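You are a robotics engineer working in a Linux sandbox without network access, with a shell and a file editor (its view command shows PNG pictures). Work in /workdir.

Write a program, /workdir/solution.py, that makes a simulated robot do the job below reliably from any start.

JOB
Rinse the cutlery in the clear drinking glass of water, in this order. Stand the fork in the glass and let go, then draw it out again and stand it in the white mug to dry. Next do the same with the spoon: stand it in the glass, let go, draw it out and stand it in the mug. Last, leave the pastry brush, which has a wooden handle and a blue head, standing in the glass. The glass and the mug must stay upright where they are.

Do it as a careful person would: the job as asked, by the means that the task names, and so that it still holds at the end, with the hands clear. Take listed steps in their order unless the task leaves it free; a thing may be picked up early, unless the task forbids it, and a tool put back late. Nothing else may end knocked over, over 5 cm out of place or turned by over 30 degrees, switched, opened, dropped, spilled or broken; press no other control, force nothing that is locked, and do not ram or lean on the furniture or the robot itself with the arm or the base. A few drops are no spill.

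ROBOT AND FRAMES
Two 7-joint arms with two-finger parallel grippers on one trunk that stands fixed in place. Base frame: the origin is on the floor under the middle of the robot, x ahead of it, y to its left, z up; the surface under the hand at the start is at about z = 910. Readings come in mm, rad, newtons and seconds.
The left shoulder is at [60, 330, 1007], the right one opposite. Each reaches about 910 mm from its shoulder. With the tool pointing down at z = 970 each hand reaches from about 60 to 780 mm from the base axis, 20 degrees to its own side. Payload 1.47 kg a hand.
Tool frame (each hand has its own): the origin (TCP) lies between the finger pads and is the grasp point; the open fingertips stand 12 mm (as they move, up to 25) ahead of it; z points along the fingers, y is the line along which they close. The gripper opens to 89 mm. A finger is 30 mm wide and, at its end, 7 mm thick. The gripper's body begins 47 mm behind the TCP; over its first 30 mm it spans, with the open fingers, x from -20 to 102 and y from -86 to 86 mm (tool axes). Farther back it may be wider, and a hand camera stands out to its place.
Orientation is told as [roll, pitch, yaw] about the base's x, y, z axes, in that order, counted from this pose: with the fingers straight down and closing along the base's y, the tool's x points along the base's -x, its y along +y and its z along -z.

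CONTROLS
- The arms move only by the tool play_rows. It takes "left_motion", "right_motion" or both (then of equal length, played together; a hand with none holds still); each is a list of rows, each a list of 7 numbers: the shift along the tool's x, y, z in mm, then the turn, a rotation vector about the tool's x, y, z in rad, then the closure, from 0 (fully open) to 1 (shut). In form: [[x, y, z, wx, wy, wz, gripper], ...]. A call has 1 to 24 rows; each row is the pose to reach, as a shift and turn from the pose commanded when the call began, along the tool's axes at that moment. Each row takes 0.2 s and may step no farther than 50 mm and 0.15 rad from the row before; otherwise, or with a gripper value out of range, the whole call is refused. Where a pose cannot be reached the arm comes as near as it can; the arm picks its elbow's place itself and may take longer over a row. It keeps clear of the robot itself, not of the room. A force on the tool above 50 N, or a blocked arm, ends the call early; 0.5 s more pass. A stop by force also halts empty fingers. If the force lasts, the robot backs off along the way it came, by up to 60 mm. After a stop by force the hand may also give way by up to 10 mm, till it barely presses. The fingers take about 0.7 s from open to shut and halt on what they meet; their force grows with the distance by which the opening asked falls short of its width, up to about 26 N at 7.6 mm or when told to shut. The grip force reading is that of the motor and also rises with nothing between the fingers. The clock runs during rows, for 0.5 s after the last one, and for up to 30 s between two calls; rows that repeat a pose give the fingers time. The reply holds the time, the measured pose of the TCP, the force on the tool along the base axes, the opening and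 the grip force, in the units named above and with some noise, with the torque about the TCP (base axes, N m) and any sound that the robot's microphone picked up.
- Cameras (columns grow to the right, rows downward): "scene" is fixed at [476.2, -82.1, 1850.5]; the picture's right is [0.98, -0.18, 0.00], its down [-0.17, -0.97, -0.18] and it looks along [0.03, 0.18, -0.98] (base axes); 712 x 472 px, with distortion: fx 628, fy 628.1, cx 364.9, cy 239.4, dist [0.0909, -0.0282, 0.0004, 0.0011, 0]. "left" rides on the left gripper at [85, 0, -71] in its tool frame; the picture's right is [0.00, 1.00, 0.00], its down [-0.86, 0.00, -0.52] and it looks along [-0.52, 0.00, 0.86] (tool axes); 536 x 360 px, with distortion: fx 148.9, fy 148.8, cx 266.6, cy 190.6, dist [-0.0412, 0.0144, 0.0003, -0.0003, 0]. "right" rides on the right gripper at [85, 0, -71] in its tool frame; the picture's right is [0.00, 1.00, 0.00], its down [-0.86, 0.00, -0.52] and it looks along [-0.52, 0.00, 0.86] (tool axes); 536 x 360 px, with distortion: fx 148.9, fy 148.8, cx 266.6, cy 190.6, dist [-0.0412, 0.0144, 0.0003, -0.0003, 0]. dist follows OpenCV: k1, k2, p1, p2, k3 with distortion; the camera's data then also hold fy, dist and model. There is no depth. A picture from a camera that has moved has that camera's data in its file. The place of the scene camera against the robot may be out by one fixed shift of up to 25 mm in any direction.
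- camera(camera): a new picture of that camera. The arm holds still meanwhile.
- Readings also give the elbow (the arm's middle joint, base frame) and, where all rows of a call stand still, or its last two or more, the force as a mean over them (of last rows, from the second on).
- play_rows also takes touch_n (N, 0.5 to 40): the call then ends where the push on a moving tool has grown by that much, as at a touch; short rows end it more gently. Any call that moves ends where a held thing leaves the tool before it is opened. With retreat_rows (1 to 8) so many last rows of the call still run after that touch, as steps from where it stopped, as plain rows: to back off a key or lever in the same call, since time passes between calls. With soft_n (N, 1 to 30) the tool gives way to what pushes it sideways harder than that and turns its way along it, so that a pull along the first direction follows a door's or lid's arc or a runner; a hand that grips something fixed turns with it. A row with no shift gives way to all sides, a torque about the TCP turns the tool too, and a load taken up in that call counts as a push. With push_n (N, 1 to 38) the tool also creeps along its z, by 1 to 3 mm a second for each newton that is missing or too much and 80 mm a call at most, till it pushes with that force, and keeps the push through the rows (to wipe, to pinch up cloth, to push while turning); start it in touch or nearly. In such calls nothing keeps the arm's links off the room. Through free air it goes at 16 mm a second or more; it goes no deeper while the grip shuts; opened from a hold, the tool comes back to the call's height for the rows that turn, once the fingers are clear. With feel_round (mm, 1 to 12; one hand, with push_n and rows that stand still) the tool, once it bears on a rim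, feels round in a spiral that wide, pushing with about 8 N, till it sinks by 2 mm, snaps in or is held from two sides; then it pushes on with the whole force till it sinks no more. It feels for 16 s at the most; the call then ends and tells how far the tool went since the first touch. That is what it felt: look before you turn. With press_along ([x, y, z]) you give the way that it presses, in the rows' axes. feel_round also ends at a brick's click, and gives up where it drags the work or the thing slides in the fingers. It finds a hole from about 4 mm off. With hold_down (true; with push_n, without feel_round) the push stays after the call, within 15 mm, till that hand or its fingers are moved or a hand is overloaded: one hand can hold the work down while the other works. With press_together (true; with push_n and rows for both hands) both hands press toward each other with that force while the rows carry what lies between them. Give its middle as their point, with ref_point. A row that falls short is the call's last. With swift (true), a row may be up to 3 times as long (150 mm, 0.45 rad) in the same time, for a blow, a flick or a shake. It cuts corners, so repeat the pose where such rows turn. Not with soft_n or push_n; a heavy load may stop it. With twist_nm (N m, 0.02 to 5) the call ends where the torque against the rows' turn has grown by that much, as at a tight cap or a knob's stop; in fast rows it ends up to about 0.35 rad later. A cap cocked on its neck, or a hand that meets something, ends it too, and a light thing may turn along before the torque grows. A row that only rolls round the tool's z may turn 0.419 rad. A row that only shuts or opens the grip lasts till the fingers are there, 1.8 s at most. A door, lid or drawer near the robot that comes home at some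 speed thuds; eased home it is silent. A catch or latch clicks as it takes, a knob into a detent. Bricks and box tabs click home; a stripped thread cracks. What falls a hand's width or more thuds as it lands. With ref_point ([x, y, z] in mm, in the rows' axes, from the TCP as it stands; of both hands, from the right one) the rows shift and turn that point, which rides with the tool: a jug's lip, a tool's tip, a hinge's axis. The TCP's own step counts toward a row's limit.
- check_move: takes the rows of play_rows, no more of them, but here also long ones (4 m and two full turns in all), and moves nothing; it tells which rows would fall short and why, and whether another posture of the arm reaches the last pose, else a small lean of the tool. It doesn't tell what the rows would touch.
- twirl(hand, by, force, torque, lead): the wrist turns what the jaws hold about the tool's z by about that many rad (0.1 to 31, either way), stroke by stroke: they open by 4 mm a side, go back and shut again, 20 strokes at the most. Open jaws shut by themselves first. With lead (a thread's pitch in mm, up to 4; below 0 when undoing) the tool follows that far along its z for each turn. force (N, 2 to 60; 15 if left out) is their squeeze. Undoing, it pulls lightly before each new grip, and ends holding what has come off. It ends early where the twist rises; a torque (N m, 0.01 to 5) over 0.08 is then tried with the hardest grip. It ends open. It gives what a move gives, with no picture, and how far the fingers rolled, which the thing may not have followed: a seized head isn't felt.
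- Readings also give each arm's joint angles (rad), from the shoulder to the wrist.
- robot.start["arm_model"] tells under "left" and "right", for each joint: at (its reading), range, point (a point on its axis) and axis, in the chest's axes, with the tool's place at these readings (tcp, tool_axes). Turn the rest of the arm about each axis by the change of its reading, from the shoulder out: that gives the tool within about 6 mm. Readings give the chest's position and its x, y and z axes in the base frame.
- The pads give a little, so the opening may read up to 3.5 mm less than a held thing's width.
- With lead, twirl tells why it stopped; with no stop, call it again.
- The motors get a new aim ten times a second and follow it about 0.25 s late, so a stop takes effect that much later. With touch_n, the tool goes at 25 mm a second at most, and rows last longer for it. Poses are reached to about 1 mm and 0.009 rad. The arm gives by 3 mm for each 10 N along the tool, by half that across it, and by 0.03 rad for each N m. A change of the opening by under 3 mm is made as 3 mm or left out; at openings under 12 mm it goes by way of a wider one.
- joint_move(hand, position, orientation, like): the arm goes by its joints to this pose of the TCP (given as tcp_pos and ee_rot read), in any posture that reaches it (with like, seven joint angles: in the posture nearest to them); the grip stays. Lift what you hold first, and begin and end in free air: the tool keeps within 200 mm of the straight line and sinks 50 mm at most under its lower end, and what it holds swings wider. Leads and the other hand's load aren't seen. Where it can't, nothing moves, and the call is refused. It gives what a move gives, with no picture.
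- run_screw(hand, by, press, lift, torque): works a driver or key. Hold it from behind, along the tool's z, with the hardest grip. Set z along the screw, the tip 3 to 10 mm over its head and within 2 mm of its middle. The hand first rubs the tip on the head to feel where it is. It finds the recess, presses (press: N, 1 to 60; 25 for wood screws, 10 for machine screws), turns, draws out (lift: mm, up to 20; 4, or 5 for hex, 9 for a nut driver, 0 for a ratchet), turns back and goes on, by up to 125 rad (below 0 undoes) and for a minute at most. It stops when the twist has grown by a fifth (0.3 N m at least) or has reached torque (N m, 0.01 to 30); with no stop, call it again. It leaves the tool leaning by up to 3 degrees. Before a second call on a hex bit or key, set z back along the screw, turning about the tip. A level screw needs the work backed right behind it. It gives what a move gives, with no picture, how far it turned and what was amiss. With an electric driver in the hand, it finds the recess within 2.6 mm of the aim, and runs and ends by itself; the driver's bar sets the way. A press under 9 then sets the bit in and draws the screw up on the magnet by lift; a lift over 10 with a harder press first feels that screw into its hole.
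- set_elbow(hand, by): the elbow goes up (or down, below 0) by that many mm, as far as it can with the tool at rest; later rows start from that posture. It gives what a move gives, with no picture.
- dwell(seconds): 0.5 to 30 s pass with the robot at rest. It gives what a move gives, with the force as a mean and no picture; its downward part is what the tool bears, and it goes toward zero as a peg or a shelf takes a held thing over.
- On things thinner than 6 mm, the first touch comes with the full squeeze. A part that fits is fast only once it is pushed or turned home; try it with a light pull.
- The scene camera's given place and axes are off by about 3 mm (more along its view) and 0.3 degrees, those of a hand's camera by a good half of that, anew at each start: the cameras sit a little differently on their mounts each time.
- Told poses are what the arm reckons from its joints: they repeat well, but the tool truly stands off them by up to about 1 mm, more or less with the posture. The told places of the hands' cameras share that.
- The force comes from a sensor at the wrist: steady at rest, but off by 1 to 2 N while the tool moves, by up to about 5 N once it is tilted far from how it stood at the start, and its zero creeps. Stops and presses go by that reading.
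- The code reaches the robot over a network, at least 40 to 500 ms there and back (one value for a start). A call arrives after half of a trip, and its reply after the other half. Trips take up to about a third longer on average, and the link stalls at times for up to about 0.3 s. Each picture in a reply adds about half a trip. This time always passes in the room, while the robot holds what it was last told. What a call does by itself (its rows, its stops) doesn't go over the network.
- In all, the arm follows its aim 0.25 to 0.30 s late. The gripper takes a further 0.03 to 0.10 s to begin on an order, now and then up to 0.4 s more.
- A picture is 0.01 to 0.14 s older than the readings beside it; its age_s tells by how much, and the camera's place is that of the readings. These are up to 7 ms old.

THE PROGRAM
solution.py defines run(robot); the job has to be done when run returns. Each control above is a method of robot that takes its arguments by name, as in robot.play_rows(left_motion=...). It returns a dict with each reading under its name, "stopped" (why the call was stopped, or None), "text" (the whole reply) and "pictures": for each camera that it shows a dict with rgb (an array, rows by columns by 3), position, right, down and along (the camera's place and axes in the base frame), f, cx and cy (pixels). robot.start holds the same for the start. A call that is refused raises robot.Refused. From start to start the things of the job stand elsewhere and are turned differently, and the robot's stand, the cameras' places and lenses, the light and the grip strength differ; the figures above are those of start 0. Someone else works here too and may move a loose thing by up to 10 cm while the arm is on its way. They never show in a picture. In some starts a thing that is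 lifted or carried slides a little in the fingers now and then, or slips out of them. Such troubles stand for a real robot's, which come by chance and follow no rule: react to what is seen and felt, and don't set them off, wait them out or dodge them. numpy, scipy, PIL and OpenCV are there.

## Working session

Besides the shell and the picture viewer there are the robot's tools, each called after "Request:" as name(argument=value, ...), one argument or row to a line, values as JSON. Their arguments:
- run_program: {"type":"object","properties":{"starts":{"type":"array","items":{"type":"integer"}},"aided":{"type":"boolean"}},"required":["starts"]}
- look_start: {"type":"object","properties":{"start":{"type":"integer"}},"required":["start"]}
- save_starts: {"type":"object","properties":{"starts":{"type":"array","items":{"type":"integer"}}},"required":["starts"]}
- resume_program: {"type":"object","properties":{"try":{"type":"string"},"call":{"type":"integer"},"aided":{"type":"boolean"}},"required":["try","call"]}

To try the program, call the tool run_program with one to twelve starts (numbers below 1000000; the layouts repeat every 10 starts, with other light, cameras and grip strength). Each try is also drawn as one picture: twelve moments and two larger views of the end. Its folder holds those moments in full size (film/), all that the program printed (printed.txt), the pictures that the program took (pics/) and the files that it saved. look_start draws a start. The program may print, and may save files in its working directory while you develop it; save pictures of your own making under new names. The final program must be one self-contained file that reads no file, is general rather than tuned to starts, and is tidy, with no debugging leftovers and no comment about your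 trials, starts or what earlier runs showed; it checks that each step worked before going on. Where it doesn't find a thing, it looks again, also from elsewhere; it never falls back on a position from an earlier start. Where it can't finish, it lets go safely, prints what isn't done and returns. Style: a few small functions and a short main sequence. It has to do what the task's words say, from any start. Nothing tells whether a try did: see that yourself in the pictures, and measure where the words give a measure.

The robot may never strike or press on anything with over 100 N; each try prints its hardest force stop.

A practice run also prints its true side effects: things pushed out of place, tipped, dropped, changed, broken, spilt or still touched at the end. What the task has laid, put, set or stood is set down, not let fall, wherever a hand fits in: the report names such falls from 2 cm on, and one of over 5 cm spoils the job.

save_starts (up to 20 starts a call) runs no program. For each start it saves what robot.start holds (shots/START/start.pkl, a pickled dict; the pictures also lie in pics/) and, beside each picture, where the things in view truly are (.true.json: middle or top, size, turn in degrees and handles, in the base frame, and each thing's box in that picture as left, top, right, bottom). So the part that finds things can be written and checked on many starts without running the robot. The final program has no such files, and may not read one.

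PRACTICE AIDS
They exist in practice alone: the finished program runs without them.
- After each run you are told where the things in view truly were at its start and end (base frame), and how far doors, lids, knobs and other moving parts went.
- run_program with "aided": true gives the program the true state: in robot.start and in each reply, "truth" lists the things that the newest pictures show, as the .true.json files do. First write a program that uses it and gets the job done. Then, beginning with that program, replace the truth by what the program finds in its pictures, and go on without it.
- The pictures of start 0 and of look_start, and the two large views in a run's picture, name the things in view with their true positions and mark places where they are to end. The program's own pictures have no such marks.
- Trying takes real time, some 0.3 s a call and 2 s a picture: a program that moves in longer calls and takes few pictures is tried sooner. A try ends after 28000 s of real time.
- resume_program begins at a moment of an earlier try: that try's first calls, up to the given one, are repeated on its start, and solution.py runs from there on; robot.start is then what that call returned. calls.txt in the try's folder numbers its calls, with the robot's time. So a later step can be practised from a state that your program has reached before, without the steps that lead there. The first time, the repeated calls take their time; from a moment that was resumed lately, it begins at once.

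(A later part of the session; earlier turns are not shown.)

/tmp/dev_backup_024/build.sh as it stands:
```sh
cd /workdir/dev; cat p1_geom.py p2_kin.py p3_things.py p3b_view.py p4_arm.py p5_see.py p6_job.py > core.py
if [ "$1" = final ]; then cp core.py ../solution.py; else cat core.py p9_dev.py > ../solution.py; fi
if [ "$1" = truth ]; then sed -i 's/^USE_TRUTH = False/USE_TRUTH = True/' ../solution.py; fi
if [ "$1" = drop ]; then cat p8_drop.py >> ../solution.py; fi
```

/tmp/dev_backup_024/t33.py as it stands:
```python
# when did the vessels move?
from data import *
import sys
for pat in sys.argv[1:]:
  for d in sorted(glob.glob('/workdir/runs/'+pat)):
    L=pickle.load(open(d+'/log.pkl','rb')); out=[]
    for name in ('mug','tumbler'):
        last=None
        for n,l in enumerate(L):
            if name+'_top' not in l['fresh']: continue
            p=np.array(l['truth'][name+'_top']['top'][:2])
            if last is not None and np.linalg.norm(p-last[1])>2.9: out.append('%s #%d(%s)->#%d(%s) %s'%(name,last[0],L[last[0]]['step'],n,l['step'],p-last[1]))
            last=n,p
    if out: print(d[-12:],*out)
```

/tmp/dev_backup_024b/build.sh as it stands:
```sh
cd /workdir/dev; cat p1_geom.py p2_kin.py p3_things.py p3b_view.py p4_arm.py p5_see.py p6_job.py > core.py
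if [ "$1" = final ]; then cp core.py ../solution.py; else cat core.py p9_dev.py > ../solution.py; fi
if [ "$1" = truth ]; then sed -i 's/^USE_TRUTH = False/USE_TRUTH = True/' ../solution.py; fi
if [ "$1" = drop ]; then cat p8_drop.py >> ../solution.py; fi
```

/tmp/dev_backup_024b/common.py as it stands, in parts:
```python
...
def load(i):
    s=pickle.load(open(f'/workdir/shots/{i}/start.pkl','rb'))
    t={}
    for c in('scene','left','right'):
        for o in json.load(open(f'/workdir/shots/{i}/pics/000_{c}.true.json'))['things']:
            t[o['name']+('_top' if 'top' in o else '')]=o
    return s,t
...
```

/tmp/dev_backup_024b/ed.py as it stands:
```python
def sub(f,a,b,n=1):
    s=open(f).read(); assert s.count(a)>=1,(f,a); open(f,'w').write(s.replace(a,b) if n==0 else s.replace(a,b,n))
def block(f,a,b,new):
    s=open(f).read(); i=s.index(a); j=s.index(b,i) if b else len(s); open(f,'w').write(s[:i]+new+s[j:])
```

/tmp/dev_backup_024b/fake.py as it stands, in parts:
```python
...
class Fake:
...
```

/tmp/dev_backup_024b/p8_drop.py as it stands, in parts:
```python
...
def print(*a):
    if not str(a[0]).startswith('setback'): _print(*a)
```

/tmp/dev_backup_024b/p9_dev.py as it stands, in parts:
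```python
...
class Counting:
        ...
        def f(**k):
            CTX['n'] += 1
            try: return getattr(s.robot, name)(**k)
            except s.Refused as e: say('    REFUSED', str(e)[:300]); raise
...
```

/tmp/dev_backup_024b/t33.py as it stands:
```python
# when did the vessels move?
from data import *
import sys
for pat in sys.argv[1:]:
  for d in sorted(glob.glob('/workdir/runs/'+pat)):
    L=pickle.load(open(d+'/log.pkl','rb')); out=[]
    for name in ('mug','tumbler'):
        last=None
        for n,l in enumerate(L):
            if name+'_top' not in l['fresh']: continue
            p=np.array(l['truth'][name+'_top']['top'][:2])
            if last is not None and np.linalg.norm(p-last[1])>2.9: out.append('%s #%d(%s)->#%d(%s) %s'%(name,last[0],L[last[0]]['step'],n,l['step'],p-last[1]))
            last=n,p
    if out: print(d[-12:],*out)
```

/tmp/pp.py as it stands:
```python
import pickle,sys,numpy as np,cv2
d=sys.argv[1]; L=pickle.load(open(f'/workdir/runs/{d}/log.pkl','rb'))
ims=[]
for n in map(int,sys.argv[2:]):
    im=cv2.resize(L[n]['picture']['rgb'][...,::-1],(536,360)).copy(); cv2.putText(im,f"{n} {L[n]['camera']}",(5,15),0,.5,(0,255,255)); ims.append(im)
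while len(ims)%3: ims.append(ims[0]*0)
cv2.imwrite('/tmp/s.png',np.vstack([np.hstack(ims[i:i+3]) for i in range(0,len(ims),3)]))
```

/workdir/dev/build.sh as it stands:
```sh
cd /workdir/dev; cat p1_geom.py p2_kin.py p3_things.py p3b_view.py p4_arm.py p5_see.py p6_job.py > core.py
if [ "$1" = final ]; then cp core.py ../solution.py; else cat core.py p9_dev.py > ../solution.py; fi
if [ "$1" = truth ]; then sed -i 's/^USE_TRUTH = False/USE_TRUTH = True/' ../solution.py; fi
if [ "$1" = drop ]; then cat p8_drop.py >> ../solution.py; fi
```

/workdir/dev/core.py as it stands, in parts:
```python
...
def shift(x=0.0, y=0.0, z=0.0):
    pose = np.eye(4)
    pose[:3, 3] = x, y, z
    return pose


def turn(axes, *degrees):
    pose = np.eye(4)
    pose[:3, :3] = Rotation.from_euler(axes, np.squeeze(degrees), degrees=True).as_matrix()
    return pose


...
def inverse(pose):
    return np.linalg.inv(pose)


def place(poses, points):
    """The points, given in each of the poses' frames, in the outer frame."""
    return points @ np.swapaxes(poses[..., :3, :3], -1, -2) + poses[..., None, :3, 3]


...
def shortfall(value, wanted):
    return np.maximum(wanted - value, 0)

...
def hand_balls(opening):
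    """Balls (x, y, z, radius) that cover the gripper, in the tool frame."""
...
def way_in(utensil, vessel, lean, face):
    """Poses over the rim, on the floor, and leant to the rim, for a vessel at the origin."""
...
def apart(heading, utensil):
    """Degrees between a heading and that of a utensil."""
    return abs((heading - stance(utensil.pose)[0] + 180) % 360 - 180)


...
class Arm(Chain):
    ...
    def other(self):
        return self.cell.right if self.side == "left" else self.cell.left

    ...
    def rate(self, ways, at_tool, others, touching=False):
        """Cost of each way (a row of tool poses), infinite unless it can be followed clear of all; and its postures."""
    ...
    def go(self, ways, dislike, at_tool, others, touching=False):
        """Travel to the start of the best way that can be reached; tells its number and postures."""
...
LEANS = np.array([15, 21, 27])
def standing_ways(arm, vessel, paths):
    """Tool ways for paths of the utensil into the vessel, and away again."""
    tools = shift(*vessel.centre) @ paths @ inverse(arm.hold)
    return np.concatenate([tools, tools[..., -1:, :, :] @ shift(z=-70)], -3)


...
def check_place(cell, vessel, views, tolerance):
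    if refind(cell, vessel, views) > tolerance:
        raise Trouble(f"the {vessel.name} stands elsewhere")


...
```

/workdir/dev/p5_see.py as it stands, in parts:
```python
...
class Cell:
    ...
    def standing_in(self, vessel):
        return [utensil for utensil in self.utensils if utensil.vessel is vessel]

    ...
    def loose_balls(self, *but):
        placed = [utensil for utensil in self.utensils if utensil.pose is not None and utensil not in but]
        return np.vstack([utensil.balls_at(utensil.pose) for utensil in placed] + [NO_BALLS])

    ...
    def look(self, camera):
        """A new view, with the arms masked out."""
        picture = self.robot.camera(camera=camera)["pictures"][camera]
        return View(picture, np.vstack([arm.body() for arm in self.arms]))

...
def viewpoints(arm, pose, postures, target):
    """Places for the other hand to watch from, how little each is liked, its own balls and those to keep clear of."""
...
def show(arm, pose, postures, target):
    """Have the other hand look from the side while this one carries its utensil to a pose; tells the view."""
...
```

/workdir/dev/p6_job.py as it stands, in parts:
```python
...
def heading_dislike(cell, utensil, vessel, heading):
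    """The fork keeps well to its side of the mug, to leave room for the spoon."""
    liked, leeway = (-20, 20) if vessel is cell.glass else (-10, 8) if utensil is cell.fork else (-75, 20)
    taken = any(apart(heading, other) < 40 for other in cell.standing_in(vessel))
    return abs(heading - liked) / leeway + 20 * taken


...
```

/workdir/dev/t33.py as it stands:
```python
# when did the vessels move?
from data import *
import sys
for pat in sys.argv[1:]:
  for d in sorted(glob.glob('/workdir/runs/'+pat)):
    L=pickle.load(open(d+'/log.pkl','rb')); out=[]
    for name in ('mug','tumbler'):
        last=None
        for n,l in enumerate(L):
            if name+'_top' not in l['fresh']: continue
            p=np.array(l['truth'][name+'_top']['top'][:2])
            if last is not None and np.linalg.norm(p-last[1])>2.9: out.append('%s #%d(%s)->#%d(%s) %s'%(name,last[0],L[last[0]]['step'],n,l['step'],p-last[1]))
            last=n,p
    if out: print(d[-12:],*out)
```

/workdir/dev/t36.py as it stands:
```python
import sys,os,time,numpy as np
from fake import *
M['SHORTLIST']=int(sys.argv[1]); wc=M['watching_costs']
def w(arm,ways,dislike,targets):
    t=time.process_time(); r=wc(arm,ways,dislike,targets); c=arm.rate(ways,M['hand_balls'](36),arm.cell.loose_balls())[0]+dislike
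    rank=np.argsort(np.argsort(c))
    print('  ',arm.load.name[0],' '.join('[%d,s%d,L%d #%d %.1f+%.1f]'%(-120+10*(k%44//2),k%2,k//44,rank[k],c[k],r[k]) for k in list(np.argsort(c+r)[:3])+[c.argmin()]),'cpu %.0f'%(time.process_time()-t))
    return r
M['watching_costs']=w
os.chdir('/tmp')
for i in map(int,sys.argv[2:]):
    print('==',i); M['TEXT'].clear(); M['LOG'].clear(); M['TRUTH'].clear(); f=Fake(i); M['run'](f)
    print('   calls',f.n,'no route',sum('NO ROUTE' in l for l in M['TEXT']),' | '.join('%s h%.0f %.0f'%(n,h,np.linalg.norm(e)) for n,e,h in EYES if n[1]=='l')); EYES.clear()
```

```bash
cd /workdir/dev; export OMP_NUM_THREADS=1; python t33.py '025_*'; for s in 160 150; do echo == $s; grep -A14 "^stand.*mug" ../runs/025_start$s/debug.txt | grep -v "find mug" | cut -c1-200; done; echo == 146; grep -B6 -A30 TROUBLE ../runs/025_start146/debug.txt | grep -v "  find \(mug\|glass\)" | cut -c1-200
```

```text
025_start140 mug #46(stand)->#47(stand) [4. 0.] mug #48(stand)->#49(stand) [ 3. -1.]
025_start146 mug #40(stand)->#51(hand_over) [-3.  5.]
025_start160 mug #44(stand)->#45(stand) [4. 0.] mug #46(stand)->#47(stand) [3. 0.]
== 160
stand ['left', 'mug'] call 95 t 153
    go left 111 of 264 [ 576.   62. 1199.] q [-0.1 -0.3  0.6  2.1 -0.4  0.4  0.6] calls 7 cpu 0.7
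    go right 257 of 432 [ 585.  -13. 1045.] q [ 0.4  0.3  0.2  2.4  0.1 -0.9 -0.1] calls 7 cpu 0.4
    hold left fork 20 grade [0.59] w 11.2 eye [ -57. -108.  -80.] change [[4.0, -2.0], [4.0, 3.0]] err [[3.0, -1.0, -3.0], [2.0, -1.0, 3.0]] prior err [[-1.0, -1.0, -1.0], [-1.0, -1.0, -0.0]]
    touch left {'step': 0.8, 'touch': 2.5} left [-0.5 -0.3 23.3] [0.9 0.7 0.6]
    standing fork 25 20 grade 0.54 heading -10 -> -16 err (array([[ 2., -1.,  0.]]), -10)
pick ['', 'spoon'] call 126 t 203
--
stand ['left', 'mug'] call 205 t 329
    go left 111 of 264 [ 581.   59. 1196.] q [-0.1 -0.2  0.6  2.  -0.5  0.4  0.7] calls 6 cpu 0.8
    go right 261 of 432 [ 560.  -34. 1061.] q [ 0.4  0.1  0.1  2.5  0.  -0.9 -0. ] calls 9 cpu 0.4
    hold left spoon 42 grade [0.68] w 12.0 eye [ -79. -132.  -96.] change [[1.0, -2.0], [0.0, 4.0]] err [[0.0, -0.0, -3.0], [0.0, -1.0, 0.0]] prior err [[-0.0, -0.0, -1.0], [-0.0, -1.0, -4.0]]
    touch left {'step': 0.8, 'touch': 2.5} left [-0.3  0.5 26.9] [0.6 0.6 1. ]
    standing spoon 47 20 grade 0.50 heading -10 -> -16 err (array([[ 8., -0., -4.]]), -10)
pick ['', 'pastry brush'] call 236 t 377
== 150
stand ['left', 'mug'] call 92 t 163
    go left 111 of 264 [ 579.   59. 1199.] q [-0.1 -0.2  0.5  2.  -0.4  0.4  0.7] calls 7 cpu 0.7
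    go right 257 of 432 [ 588.  -16. 1045.] q [ 0.4  0.3  0.1  2.4  0.  -0.9 -0.1] calls 9 cpu 0.4
    hold left fork 20 grade [0.62] w 11.1 eye [ -54. -108.  -82.] change [[3.0, 1.0], [3.0, 1.0]] err [[3.0, -1.0, 2.0], [3.0, -1.0, -0.0]] prior err [[-1.0, -1.0, 1.0], [-0.0, -1.0, -2.0]]
    touch left {'step': 0.8, 'touch': 2.5} left [ 0.   0.2 26.7] [-0.2 -0.4  0.4]
    standing fork 25 20 grade 0.57 heading -10 -> -14 err (array([[ 1., -1., -2.]]), -11)
pick ['', 'spoon'] call 124 t 215
--
stand ['left', 'mug'] call 208 t 363
    go left 102 of 264 [ 758.  102. 1197.] q [ 0.1  0.4  0.2  1.3  0.7  0.8 -1. ] calls 5 cpu 0.7
    go right 229 of 432 [ 682.   -8. 1061.] q [ 0.6  0.3 -0.1  1.8 -2.4  0.5  2.5] calls 7 cpu 0.4
    hold left spoon 42 grade [0.47] w 12.0 eye [ -55. -176.  -46.] change [[0.0, -1.0], [0.0, -7.0]] err [[1.0, 0.0, -1.0], [1.0, -1.0, 1.0]] prior err [[1.0, 0.0, 1.0], [0.0, -1.0, 7.0]]
    touch left {'step': 0.8, 'touch': 2.5} left [ 0.6 -0.1 30.8] [-0.3 -0.3  0.5]
    standing spoon 47 20 grade 0.33 heading -50 -> -43 err (array([[2., 8., 1.]]), -42)
pick ['', 'pastry brush'] call 236 t 410
== 146
    find spoon [5] 28 False grade 0.46 rivals [0.47]  err  cpu 0.3
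    find pastry brush [5] 28 True grade 0.77 rivals [0.36, 0.42] [433. -55.] err (array([-1., -2.]), 2) cpu 0.3
    find fork [5] 125 True grade 0.56 rivals [0.46, 0.4] [502. 112.] err (array([0., 2.]), 0) cpu 0.9
    touch right {'step': 0.8, 'touch': 3} left [-0.1  0.1  5.9] [0.4 0.2 0.4]
    take right 8.5 [ 0.  -0.4  2.1] at -6
  TROUBLE the fork slipped out call 31
seek ['', 'fork'] call 33 t 60
    go right 0 of 2 [ 310. -330. 1190.] q [-0.3 -1.  -0.   2.2  0.3  1.5 -0.8] calls 10 cpu 0.3
    side 0 truth [495.0, 127.0, 921.0] tilt 0 fresh True
    find fork [6] 300 True grade 0.46 rivals [0.27, 0.51] [490. 128.] err (array([-2., -4.]), -1) cpu 25.3
pick ['', 'fork'] call 44 t 72
    go right 0 of 270 [ 488.  132. 1055.] q [ 0.8  0.6  0.   0.9 -0.   1.6 -1.1] calls 8 cpu 0.6
    go right 0 of 270 [ 488.  132. 1055.] q [ 0.8  0.6  0.   0.9 -0.   1.6 -1.1] calls 1 cpu 0.4
    find spoon [7] 28 True grade 0.50 rivals [0.46, 0.45, 0.39, 0.49] [370. 167.] err (array([ -0., -10.]), -1) cpu 0.9
    find pastry brush [7] 28 True grade 0.77 rivals [0.38, 0.36, 0.41, 0.39] [433. -54.] err (array([-1., -3.]), 2) cpu 0.9
    side 1 truth [495.0, 127.0, 921.0] tilt 0 fresh True
    find fork [7] 125 True grade 0.57 rivals [0.5, 0.77] [495. 134.] err (array([-7., -3.]), 0) cpu 2.7
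    go right 0 of 270 [ 493.  138. 1055.] q [ 0.8  0.7  0.   0.8 -0.   1.6 -1.1] calls 1 cpu 0.4
    find spoon [8] 28 True grade 0.52 rivals [0.46, 0.43, 0.38, 0.46] [363. 169.] err (array([ 0., -3.]), 0) cpu 0.8
    find pastry brush [8] 28 True grade 0.76 rivals [0.43, 0.32, 0.41, 0.39] [433. -54.] err (array([-0., -3.]), 1) cpu 0.8
    side 0 truth [495.0, 127.0, 921.0] tilt 0 fresh True
    find fork [8] 125 True grade 0.59 rivals [0.52, 0.76] [498. 129.] err (array([-1.,  3.]), 1) cpu 2.7
    touch right {'step': 0.8, 'touch': 3} left [0.3 0.3 5.8] [0.4 0.1 1.2]
    take right 8.5 [0.1 0.1 0.8] at -5
hand_over ['right', 'left'] call 62 t 135
    go right 2 of 250 [ 499.  -13. 1102.] q [ 0.3  0.1  0.1  1.8  0.7  1.3 -1.6] calls 3 cpu 0.5
    go left 226 of 432 [ 377.   25. 1051.] q [ 1.1 -0.3  0.1  2.5 -1.3  1.2  2.1] calls 4 cpu 0.2
    hold right fork 10 grade [0.44, 0.33] w 8.5 eye [ -87. -150.   97.] change [[1.0, -3.0], [1.0, -3.0]] err [[0.0, -1.0, -3.0], [0.0, 2.0, -3.0]] prior err [[-1.0, -1.0, 0.0], [-1.0, 2.0, 0.0]]
    go left 0 of 3 [ 467.  176. 1086.] q [-0.1 -0.2 -0.1  2.4  1.5  1.5 -2.2] calls 9 cpu 0.3
    take left 11.1 [-5.9  1.8  1.1] at -83
stand ['left', 'glass'] call 87 t 174
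    go left 195 of 264 [ 590.  270. 1188.] q [ 0.2 -0.4 -0.1  2.2  1.   0.5 -1.2] calls 3 cpu 0.7
```

```bash
cd /workdir/dev; export OMP_NUM_THREADS=1; awk '/^stand.*mug/{n++} n>=2' ../runs/025_start146/debug.txt | head -24 | cut -c1-200; python - <<'E'
import pickle
L=pickle.load(open('/workdir/runs/025_start146/log.pkl','rb'))
for n in range(38,54):
    l=L[n]; T=l['truth']; print(n,l['camera'],l['step'],[ (k,T[k].get('top') or T[k]['centre']) for k in ('mug_top','fork','spoon') if k in l['fresh']])
E
python /tmp/pp.py 025_start146 43 44 45 46 47 48
```

```text
stand ['left', 'mug'] call 234 t 424
    go left 228 of 264 [ 693.   30. 1198.] q [ 0.1  0.5  0.2  1.1  1.   1.2 -1.4] calls 5 cpu 0.7
    go right 230 of 432 [ 567. -100. 1092.] q [-0.8 -0.5  1.2  2.5 -0.2 -0.3  0.7] calls 7 cpu 0.4
    hold left spoon 43 grade [0.5, 0.3] w 11.8 eye [-54. 181. -48.] change [[3.0, -3.0], [3.0, 0.0]] err [[4.0, -1.0, -5.0], [4.0, -1.0, -2.0]] prior err [[1.0, -1.0, -2.0], [1.0, -1.0, -2.0]]
    find mug [43] 125 True grade 0.70 rivals [0.19] [716. -85.] err [ 3. -3.] cpu 0.1
    refind mug [0.7, 0.59] moved 5 err [3. 0.]
    find mug [44] 125 True grade 0.74 rivals [0.19] [716. -85.] err [ 3. -3.] cpu 0.1
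    refind mug [0.74, 0.2] moved 1 err [ 3. -1.]
    touch left {'step': 0.8, 'touch': 2.5} left [ 1.3 -0.2 38.7] [-3.3  0.7  0.5]
    find mug [46] 125 True grade 0.72 rivals [0.22] [714. -85.] err [ 1. -3.] cpu 0.1
    refind mug [0.72, 0.67] moved 0 err [ 2. -1.]
    find mug [48] 125 True grade 0.73 rivals [0.19] [710. -80.] err [-3.  2.] cpu 0.1
    refind mug [0.73, 0.78] moved 4 err [-0.  2.]
    standing spoon 48 20 grade 0.30 heading -80 -> -56 err (array([[ 4., -3., -4.]]), -75)
pick ['', 'pastry brush'] call 262 t 464
    go left 0 of 2 [ 310.  330. 1190.] q [-0.3 -1.  -0.   2.2  0.3  1.5 -0.8] calls 7 cpu 0.3
    go right 0 of 270 [ 437.  -56. 1055.] q [ 0.6 -0.   0.   1.8 -0.   1.3  0.7] calls 5 cpu 0.5
    go right 0 of 270 [ 437.  -56. 1055.] q [ 0.6 -0.   0.   1.8 -0.   1.3  0.7] calls 1 cpu 0.4
    find glass [50] 28 False grade 0.00 rivals []  err  cpu 0.0
    find mug [50] 28 False grade 0.00 rivals []  err  cpu 0.0
    find pastry brush [50] 125 True grade 0.77 rivals [0.45, 0.43, 0.37, 0.34] [435. -60.] err (array([-3.,  2.]), 0) cpu 1.2
    touch right {'step': 0.8, 'touch': 3} left [ 0.4 -0.1  3.9] [1.  0.  0.7]
    take right 20.4 [1.  0.  4.8] at -0
hand_over ['right', 'left'] call 282 t 500
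38 left stand [('mug_top', [713.0, -82.0, 917.0]), ('fork', [687.0, -77.0, 998.0]), ('spoon', [800.0, 149.0, 1008.0])]
39 right stand [('mug_top', [713.0, -82.0, 917.0]), ('fork', [687.0, -77.0, 998.0]), ('spoon', [795.0, 154.0, 998.0])]
40 left stand [('mug_top', [713.0, -82.0, 917.0]), ('fork', [687.0, -77.0, 998.0]), ('spoon', [795.0, 154.0, 998.0])]
41 left stand [('fork', [687.0, -77.0, 998.0]), ('spoon', [697.0, 1.0, 1126.0])]
42 right stand [('fork', [687.0, -77.0, 998.0]), ('spoon', [697.0, 1.0, 1126.0])]
43 right stand [('fork', [687.0, -77.0, 998.0]), ('spoon', [705.0, -44.0, 1126.0])]
44 right stand [('fork', [687.0, -77.0, 998.0]), ('spoon', [707.0, -37.0, 1127.0])]
45 left stand [('fork', [687.0, -77.0, 998.0]), ('spoon', [706.0, -38.0, 1127.0])]
46 right stand [('fork', [683.0, -78.0, 1002.0]), ('spoon', [712.0, -59.0, 1018.0])]
47 left stand [('fork', [683.0, -78.0, 1002.0]), ('spoon', [712.0, -59.0, 1018.0])]
48 right stand [('fork', [684.0, -70.0, 998.0]), ('spoon', [709.0, -53.0, 996.0])]
49 left stand [('fork', [684.0, -70.0, 998.0]), ('spoon', [709.0, -53.0, 996.0])]
50 right pick [('fork', [684.0, -70.0, 998.0]), ('spoon', [709.0, -53.0, 996.0])]
51 left hand_over [('mug_top', [710.0, -77.0, 917.0]), ('fork', [684.0, -70.0, 998.0]), ('spoon', [709.0, -53.0, 996.0])]
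52 left hand_over [('mug_top', [710.0, -77.0, 917.0]), ('fork', [684.0, -70.0, 998.0]), ('spoon', [709.0, -53.0, 996.0])]
53 left stand [('mug_top', [710.0, -77.0, 917.0]), ('fork', [684.0, -70.0, 998.0]), ('spoon', [709.0, -53.0, 996.0])]
```

View /tmp/s.png

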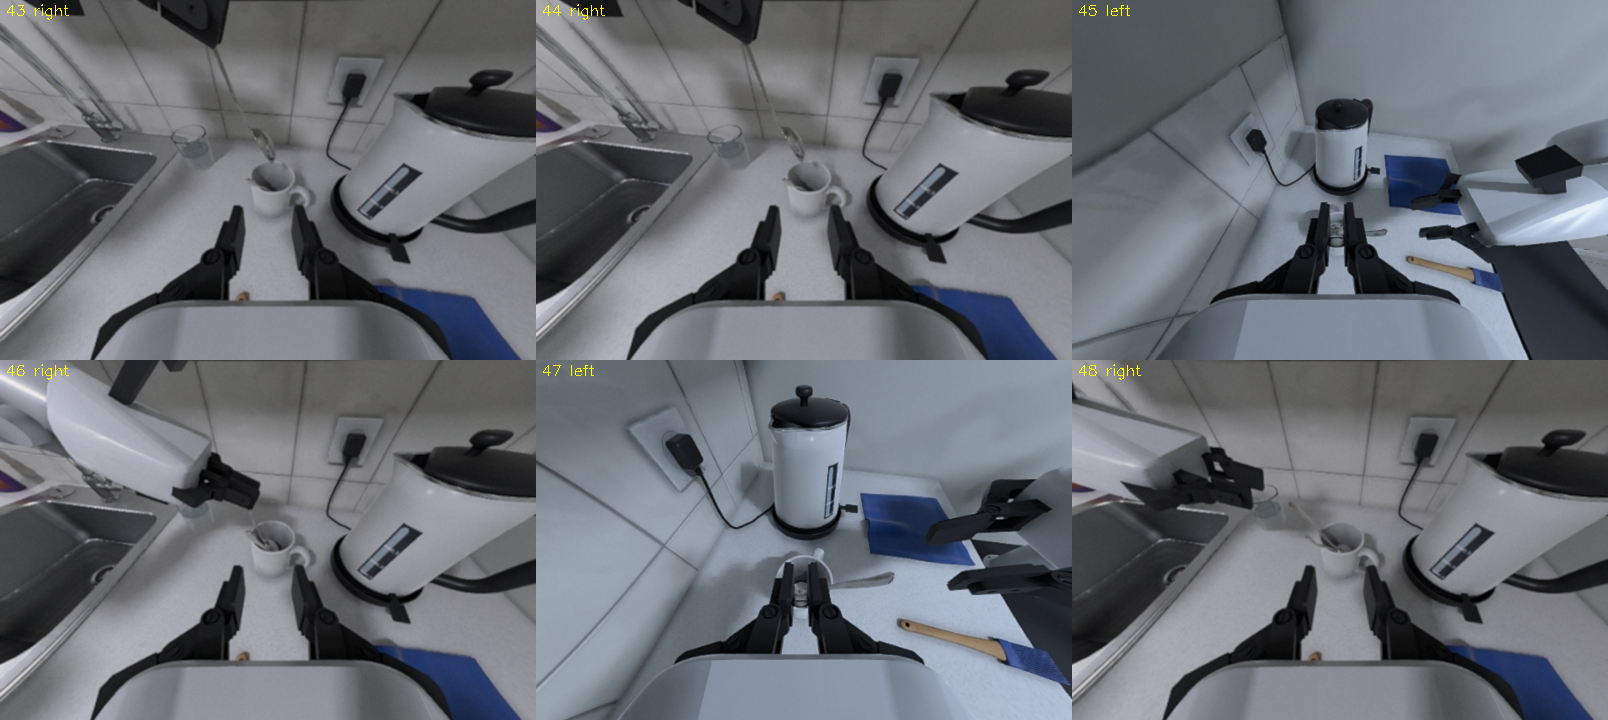

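```bash
cd /workdir/dev; export OMP_NUM_THREADS=1; python - <<'E'
from ed import *
sub('p6_job.py','''    taken = any(apart(heading, other) < 40 for other in cell.standing_in(vessel))
    return abs(heading - liked) / leeway + 20 * taken
''','''    crowded = sum(shortfall(apart(heading, other), 45) ** 2 for other in cell.standing_in(vessel))
    return abs(heading - liked) / leeway + crowded / 40
''')
E
sh build.sh; sed -i "s/^M\['SHORTLIST'\]=int(sys.argv\[1\]); //" t36.py; (python t36.py 24 0 10 20 7 > /tmp/f1.txt 2>&1 & python t36.py 24 8 9 5 > /tmp/f2.txt 2>&1; wait); cat /tmp/f1.txt /tmp/f2.txt | awk '/^==/{n=0;print;next}{n++} n==2||n==4||n==6'; cat common.py | head -20
```

```text
== 0
   f [-10,s1,L2 #4 6.4+6.2] [-40,s0,L4 #10 7.2+5.5] [-40,s1,L4 #17 9.0+4.1] [0,s0,L2 #0 5.0+16.3] cpu 5
   s [-50,s0,L4 #0 12.5+6.0] [-50,s1,L4 #1 14.0+5.2] [-10,s1,L2 #4 66.4+6.4] [-50,s0,L4 #0 12.5+6.0] cpu 5
   calls 301 no route 0 fl h-39 179 | fl h-9 146 | sl h-39 169 | sl h-49 191 | pl h-39 164
== 10
   f [-10,s1,L2 #4 6.4+6.2] [-40,s0,L4 #10 7.2+5.5] [-40,s1,L4 #17 9.0+4.1] [0,s0,L2 #0 5.0+16.3] cpu 4
   s [-50,s0,L4 #0 12.5+6.0] [-50,s1,L4 #1 14.0+5.2] [-10,s1,L2 #4 66.4+6.4] [-50,s0,L4 #0 12.5+6.0] cpu 5
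   calls 301 no route 0 fl h-39 179 | fl h-9 146 | sl h-39 169 | sl h-49 191 | pl h-39 164
== 20
  File "/workdir/dev/t36.py", line 12, in <module>
                                                                              ~~~~^^^
    s.start,t=load(i); s.truth=list(t.values()); s.C={h:M['Chain'](s.start['arm_model'][h],s.start['chest position']) for h in('left','right')}
== 8
   f [-10,s1,L4 #5 5.9+5.6] [-10,s1,L2 #4 5.8+5.6] [0,s1,L2 #6 6.9+6.4] [-10,s0,L2 #0 3.9+11.5] cpu 5
   s [-70,s0,L4 #0 4.0+5.8] [-70,s0,L2 #1 6.7+5.5] [-60,s0,L2 #3 7.2+5.6] [-70,s0,L4 #0 4.0+5.8] cpu 5
   calls 304 no route 0 fl h-29 175 | fl h-9 148 | sl h-29 240 | sl h-69 191 | pl h-29 161
== 9
   f [-10,s1,L4 #4 6.5+6.9] [-10,s1,L2 #5 6.7+6.9] [-20,s1,L2 #12 8.8+5.6] [-10,s0,L2 #0 4.2+15.6] cpu 4
   s [-70,s0,L4 #0 5.6+5.8] [-60,s0,L4 #1 7.2+5.9] [-60,s0,L2 #2 7.8+5.6] [-70,s0,L4 #0 5.6+5.8] cpu 5
   calls 314 no route 0 fl h-59 179 | fl h-9 181 | sl h-49 163 | sl h-69 191 | pl h-39 164
== 5
   f [-10,s0,L2 #0 4.5+5.2] [-10,s0,L0 #2 4.8+5.1] [-10,s1,L2 #9 6.2+4.0] [-10,s0,L2 #0 4.5+5.2] cpu 5
   s [-70,s0,L2 #1 3.6+4.9] [-80,s0,L4 #0 3.3+5.3] [-70,s0,L4 #2 3.8+5.0] [-80,s0,L4 #0 3.3+5.3] cpu 4
   calls 334 no route 1 fl h-59 193 | fl h-9 156 | sl h-59 197 | sl h-69 207 | pl h-59 154
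import pickle,json,numpy as np,cv2
def load(i):
    s=pickle.load(open(f'/workdir/shots/{i}/start.pkl','rb'))
    t={}
    for c in('scene','left','right'):
        for o in json.load(open(f'/workdir/shots/{i}/pics/000_{c}.true.json'))['things']:
            t[o['name']+('_top' if 'top' in o else '')]=o
    return s,t
def project(c,P):
    P=np.asarray(P,float)-c['position']
    z=P@c['along'];x=P@c['right']/z;y=P@c['down']/z
    k1,k2,p1,p2,k3=c['dist'];r=x*x+y*y;g=1+r*(k1+r*(k2+r*k3))
    return np.stack([c['cx']+c['f']*(x*g+2*p1*x*y+p2*(r+2*x*x)),c['cy']+c['fy']*(y*g+p1*(r+2*y*y)+2*p2*x*y)],-1)
def ray(c,uv):
    K=np.array([[c['f'],0,c['cx']],[0,c['fy'],c['cy']],[0,0,1]])
    n=cv2.undistortPointsIter(np.asarray(uv,float).reshape(-1,1,2),K,np.array(c['dist'],float),None,None,(3,50,1e-9)).reshape(-1,2)
    return n[:,:1]*c['right']+n[:,1:]*c['down']+c['along']
def patch(c,o,u,v,us,vs):
    U,V=np.meshgrid(us,vs)
    p=project(c,np.asarray(o)+U[...,None]*u+V[...,None]*v).astype(np.float32)
```

```bash
cd /workdir/dev; export OMP_NUM_THREADS=1; cat > t37.py <<'E'
import sys,os,time,numpy as np
from fake import *
wc=M['watching_costs']
def w(arm,ways,dislike,targets):
    r=wc(arm,ways,dislike,targets); cell=arm.cell
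    if np.linalg.norm(np.array(targets[0][:2])-cell.mug.centre)<30:
        c,post=arm.rate(ways,M['hand_balls'](36),cell.loose_balls()); c=c.reshape(6,22,2)
        print('  ',arm.load.name[0],end=' ')
        for h in range(22):
            if np.isfinite(c[:,h].min()):
                ws=[]
                for s in (0,1):
                    k=c[:,h,s].argmin()*44+2*h+s
                    st,d,*b=M['viewpoints'](arm,ways[k,1],post[k],targets[k]); ws.append((arm.other.rate(st,*b)[0]+d).min())
                print('%d:%.0f(%.0f,%.0f)'%(-120+10*h,c[:,h].min(),*ws),end=' ')
        print()
    return r
M['watching_costs']=w
os.chdir('/tmp')
for i in map(int,sys.argv[1:]):
    print('==',i); M['TEXT'].clear(); M['LOG'].clear(); M['TRUTH'].clear(); f=Fake(i); M['run'](f)
E
(python t37.py 0 7 > /tmp/f1.txt 2>&1 & python t37.py 8 9 > /tmp/f2.txt 2>&1; wait); cat /tmp/f1.txt /tmp/f2.txt
```

```text
== 0
   f -50:1(6,4) -40:2(6,4) -30:4(7,5) -20:5(8,5) -10:4(11,6) 0:2(17,8) 10:2(15,10) 20:3(26,11) 
   s -50:9(6,5) -10:11(11,6) 
== 7
   f -60:2(5,4) -50:2(6,4) -40:3(5,4) -30:5(7,5) -20:5(8,5) -10:3(11,6) 0:2(8,6) 10:2(7,8) 20:3(8,8) 
   s -60:5(5,5) -50:9(6,5) -10:10(11,6) 
== 8
   f -80:9(5,2) -70:1(6,5) -60:1(6,4) -50:1(6,5) -40:3(8,5) -30:4(8,5) -20:5(9,5) -10:3(12,6) 0:2(9,6) 10:3(9,7) 
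   s -80:9(6,2) -70:2(6,5) -60:5(6,5) -50:9(6,5) -10:9(12,6) 
== 9
   f -70:3(6,2) -60:2(6,4) -50:2(7,5) -40:4(8,6) -30:5(10,5) -20:5(12,6) -10:3(15,7) 0:3(14,9) 
   s -70:4(6,2) -60:5(6,5) -50:10(6,5) -10:10(15,7) 
```

```bash
cd /workdir/dev; export OMP_NUM_THREADS=1; python - <<'E'
from ed import *
block('p5_see.py','def watching_costs','def show','''def watching_cost(arm, pose, postures, target):
    """How badly the other hand could watch from the best place that it reaches."""
    stands, dislike, *balls = viewpoints(arm, pose, postures, target)
    return min(30, (arm.other.rate(stands, *balls)[0] + dislike).min())


''')
block('p6_job.py','def heading_dislike','def check_place','''def paths_in(arm, vessel):
    """Paths of the utensil to a spot over or short of the vessel, and on into it; their headings and dislikes."""
    options = []
    for lean, face in itertools.product(LEANS, (0, 180)):
        path = way_in(arm.load, vessel, lean, face)
        camera_below = (path[1] @ inverse(arm.hold))[2, 0] < 0
        for heading, short in itertools.product(range(-120, 91, 10), (0, 130)):
            options.append((turn("Z", heading) @ [shift(-short - 45) @ path[0], shift(-short) @ path[0], *path],
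                            heading, abs(lean - 18) / 6 + 3 * camera_below + short / 100))
    return map(np.array, zip(*options))


def heading_dislike(cell, utensil, vessel, headings, costs):
    """The fork leaves the spoon a way into the mug from farther left, and the spoon keeps away from the fork."""
    if vessel is cell.glass:
        return abs(headings + 20) / 20
    if utensil is cell.fork:
        return abs(headings + 10) / 8 + np.where(headings <= headings[:, None] - 50, costs, 12).min(1)
    crowded = sum(shortfall(apart(headings, other), 45) ** 2 for other in cell.standing_in(vessel))
    return abs(headings + 75) / 20 + crowded / 40


def hover(arm, vessel):
    """Hold the utensil out where the other hand can see it and the vessel; tells the path in and the view."""
    cell, utensil = arm.cell, arm.load
    paths, headings, dislike = paths_in(arm, vessel)
    ways = standing_ways(arm, vessel, paths)
    costs, postures = arm.rate(ways, hand_balls(36), cell.loose_balls())
    dislike += heading_dislike(cell, utensil, vessel, headings, costs)
    targets = [(*head[:2], vessel.rim + 60) for head in place(ways[:, 1] @ arm.hold, utensil.spine)[:, -8]]
    watching = np.full(len(ways), 40.0)
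    for k in np.argsort(costs + dislike)[:24]:
        watching[k] = watching_cost(arm, ways[k, 1], postures[k], targets[k])
    best, postures = arm.go(ways, dislike + watching, hand_balls(36), cell.loose_balls())
    own = cell.look(arm.side)
    view = show(arm, ways[best, 1], postures, targets[best])
    check_place(cell, vessel, [view, own], 25)
    return paths[best, 2:], view


''')
E
sh build.sh; awk 'length>120' core.py; (python fake.py 0 1 2 3 4 10 > /tmp/f1.txt 2>&1 & python fake.py 5 6 7 8 9 17 > /tmp/f2.txt 2>&1; wait); cat /tmp/f1.txt /tmp/f2.txt
```

```text
== start 0 calls 297 cpu 34.8 no route 0
    fr h-99.51 0.4 0.5 195 | fl h-39.42 0.0 0.4 179 | fl h0.60 0.6 0.6 176 | sr h-79.51 0.4 0.5 197 | sl h-39.42 0.1 0.5 169 | sl h-49.23 0.3 0.2 191 | pr h-99.51 0.3 0.7 185 | pl h-39.42 0.1 0.4 164
== start 1 calls 303 cpu 37.9 no route 0
    fr h-99.51 0.3 0.6 195 | fl h-59.48 0.0 0.4 179 | fl h-9.49 0.2 0.3 156 | sr h-99.51 0.3 0.6 196 | sl h-59.48 0.1 0.5 169 | sl h-79.43 0.3 0.2 193 | pr h-99.51 0.1 0.8 182 | pl h-49.48 0.2 0.3 158
== start 2 calls 309 cpu 35.1 no route 0
    fr h-79.51 0.4 0.5 195 | fl h-59.36 0.0 0.4 179 | fl h-9.45 0.3 0.3 194 | sr h-99.51 0.3 0.6 196 | sl h-59.36 0.2 0.2 155 | sl h-79.40 0.2 0.5 211 | pr h-99.51 0.3 0.7 185 | pl h-39.48 0.1 0.4 164
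== start 3 calls 325 cpu 35.6 no route 0
    fr h-99.51 0.3 0.6 195 | fl h-29.21 0.4 0.2 241 | fl h-9.61 0.0 0.4 179 | sr h-79.56 0.3 0.6 188 | sl h-29.21 0.4 0.2 240 | sl h-79.42 0.2 0.4 206 | pr h-99.56 0.5 0.6 189 | pl h-29.21 0.3 0.2 238
== start 4 calls 305 cpu 36.9 no route 0
    fr h-99.51 0.5 0.5 196 | fl h-49.36 0.2 0.3 162 | fl h-9.49 0.2 0.3 156 | sr h-99.56 0.7 0.3 232 | sl h-49.36 0.2 0.2 155 | sl h-79.43 0.3 0.2 193 | pr h-99.56 0.5 0.6 189 | pl h-39.47 0.2 0.3 158
== start 10 calls 297 cpu 37.3 no route 0
    fr h-99.51 0.4 0.5 195 | fl h-39.42 0.0 0.4 179 | fl h0.60 0.6 0.6 176 | sr h-79.51 0.4 0.5 197 | sl h-39.42 0.1 0.5 169 | sl h-49.23 0.3 0.2 191 | pr h-99.51 0.3 0.7 185 | pl h-39.42 0.1 0.4 164
== start 5 calls 334 cpu 39.5 no route 1
    fr h-99.51 0.3 0.6 195 | fl h-59.28 0.3 0.2 193 | fl h-9.44 0.2 0.3 156 | sr h-79.51 0.4 0.5 197 | sl h-59.28 0.3 0.2 197 | sl h-69.40 0.2 0.4 207 | pr h-99.51 0.3 0.7 185 | pl h-59.28 0.2 0.2 154
== start 6 calls 300 cpu 36.1 no route 0
    fr h-79.51 0.4 0.5 195 | fl h-29.37 0.0 0.3 175 | fl h-9.49 0.2 0.3 156 | sr h-79.51 0.4 0.5 197 | sl h-29.26 0.3 0.2 192 | sl h-79.30 0.3 0.4 204 | pr h-99.51 0.3 0.7 185 | pl h-29.37 0.1 0.3 161
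== start 7 calls 318 cpu 34.5 no route 0
    fr h-99.51 0.3 0.6 195 | fl h-9.26 0.2 0.3 156 | fl h-9.43 0.4 0.4 189 | sr h-79.51 0.4 0.5 197 | sl h-29.25 0.2 0.2 155 | sl h-59.27 0.3 0.2 197 | pr h-99.51 0.3 0.7 185 | pl h-19.39 0.1 0.3 161
== start 8 calls 304 cpu 35.4 no route 0
    fr h-99.51 0.3 0.6 195 | fl h-29.37 0.0 0.3 175 | fl h-9.46 0.3 0.3 148 | sr h-99.51 0.3 0.6 196 | sl h-29.25 0.4 0.2 240 | sl h-69.27 0.3 0.2 191 | pr h-99.51 0.3 0.7 185 | pl h-29.36 0.1 0.3 161
== start 9 calls 314 cpu 37.7 no route 0
    fr h-79.51 0.4 0.5 195 | fl h-59.40 0.0 0.4 179 | fl h-9.41 0.5 0.5 181 | sr h-79.51 0.4 0.5 197 | sl h-49.41 0.2 0.3 163 | sl h-69.23 0.3 0.2 191 | pr h-99.51 0.3 0.7 185 | pl h-39.42 0.1 0.4 164
== start 17 calls 319 cpu 36.5 no route 0
    fr h-99.51 0.3 0.6 195 | fl h-9.26 0.2 0.3 156 | fl h-9.43 0.4 0.4 189 | sr h-79.51 0.4 0.5 197 | sl h-29.25 0.2 0.2 155 | sl h-59.27 0.3 0.2 197 | pr h-99.51 0.3 0.7 185 | pl h-19.39 0.1 0.3 161
```

```bash
cd /workdir/dev; sh build.sh final; cmp core.py ../solution.py && cp ../solution.py /tmp/final_026.py; wc -l ../solution.py; grep -n "open(\|truth\|pickle" ../solution.py
```

```text
1355 ../solution.py
```

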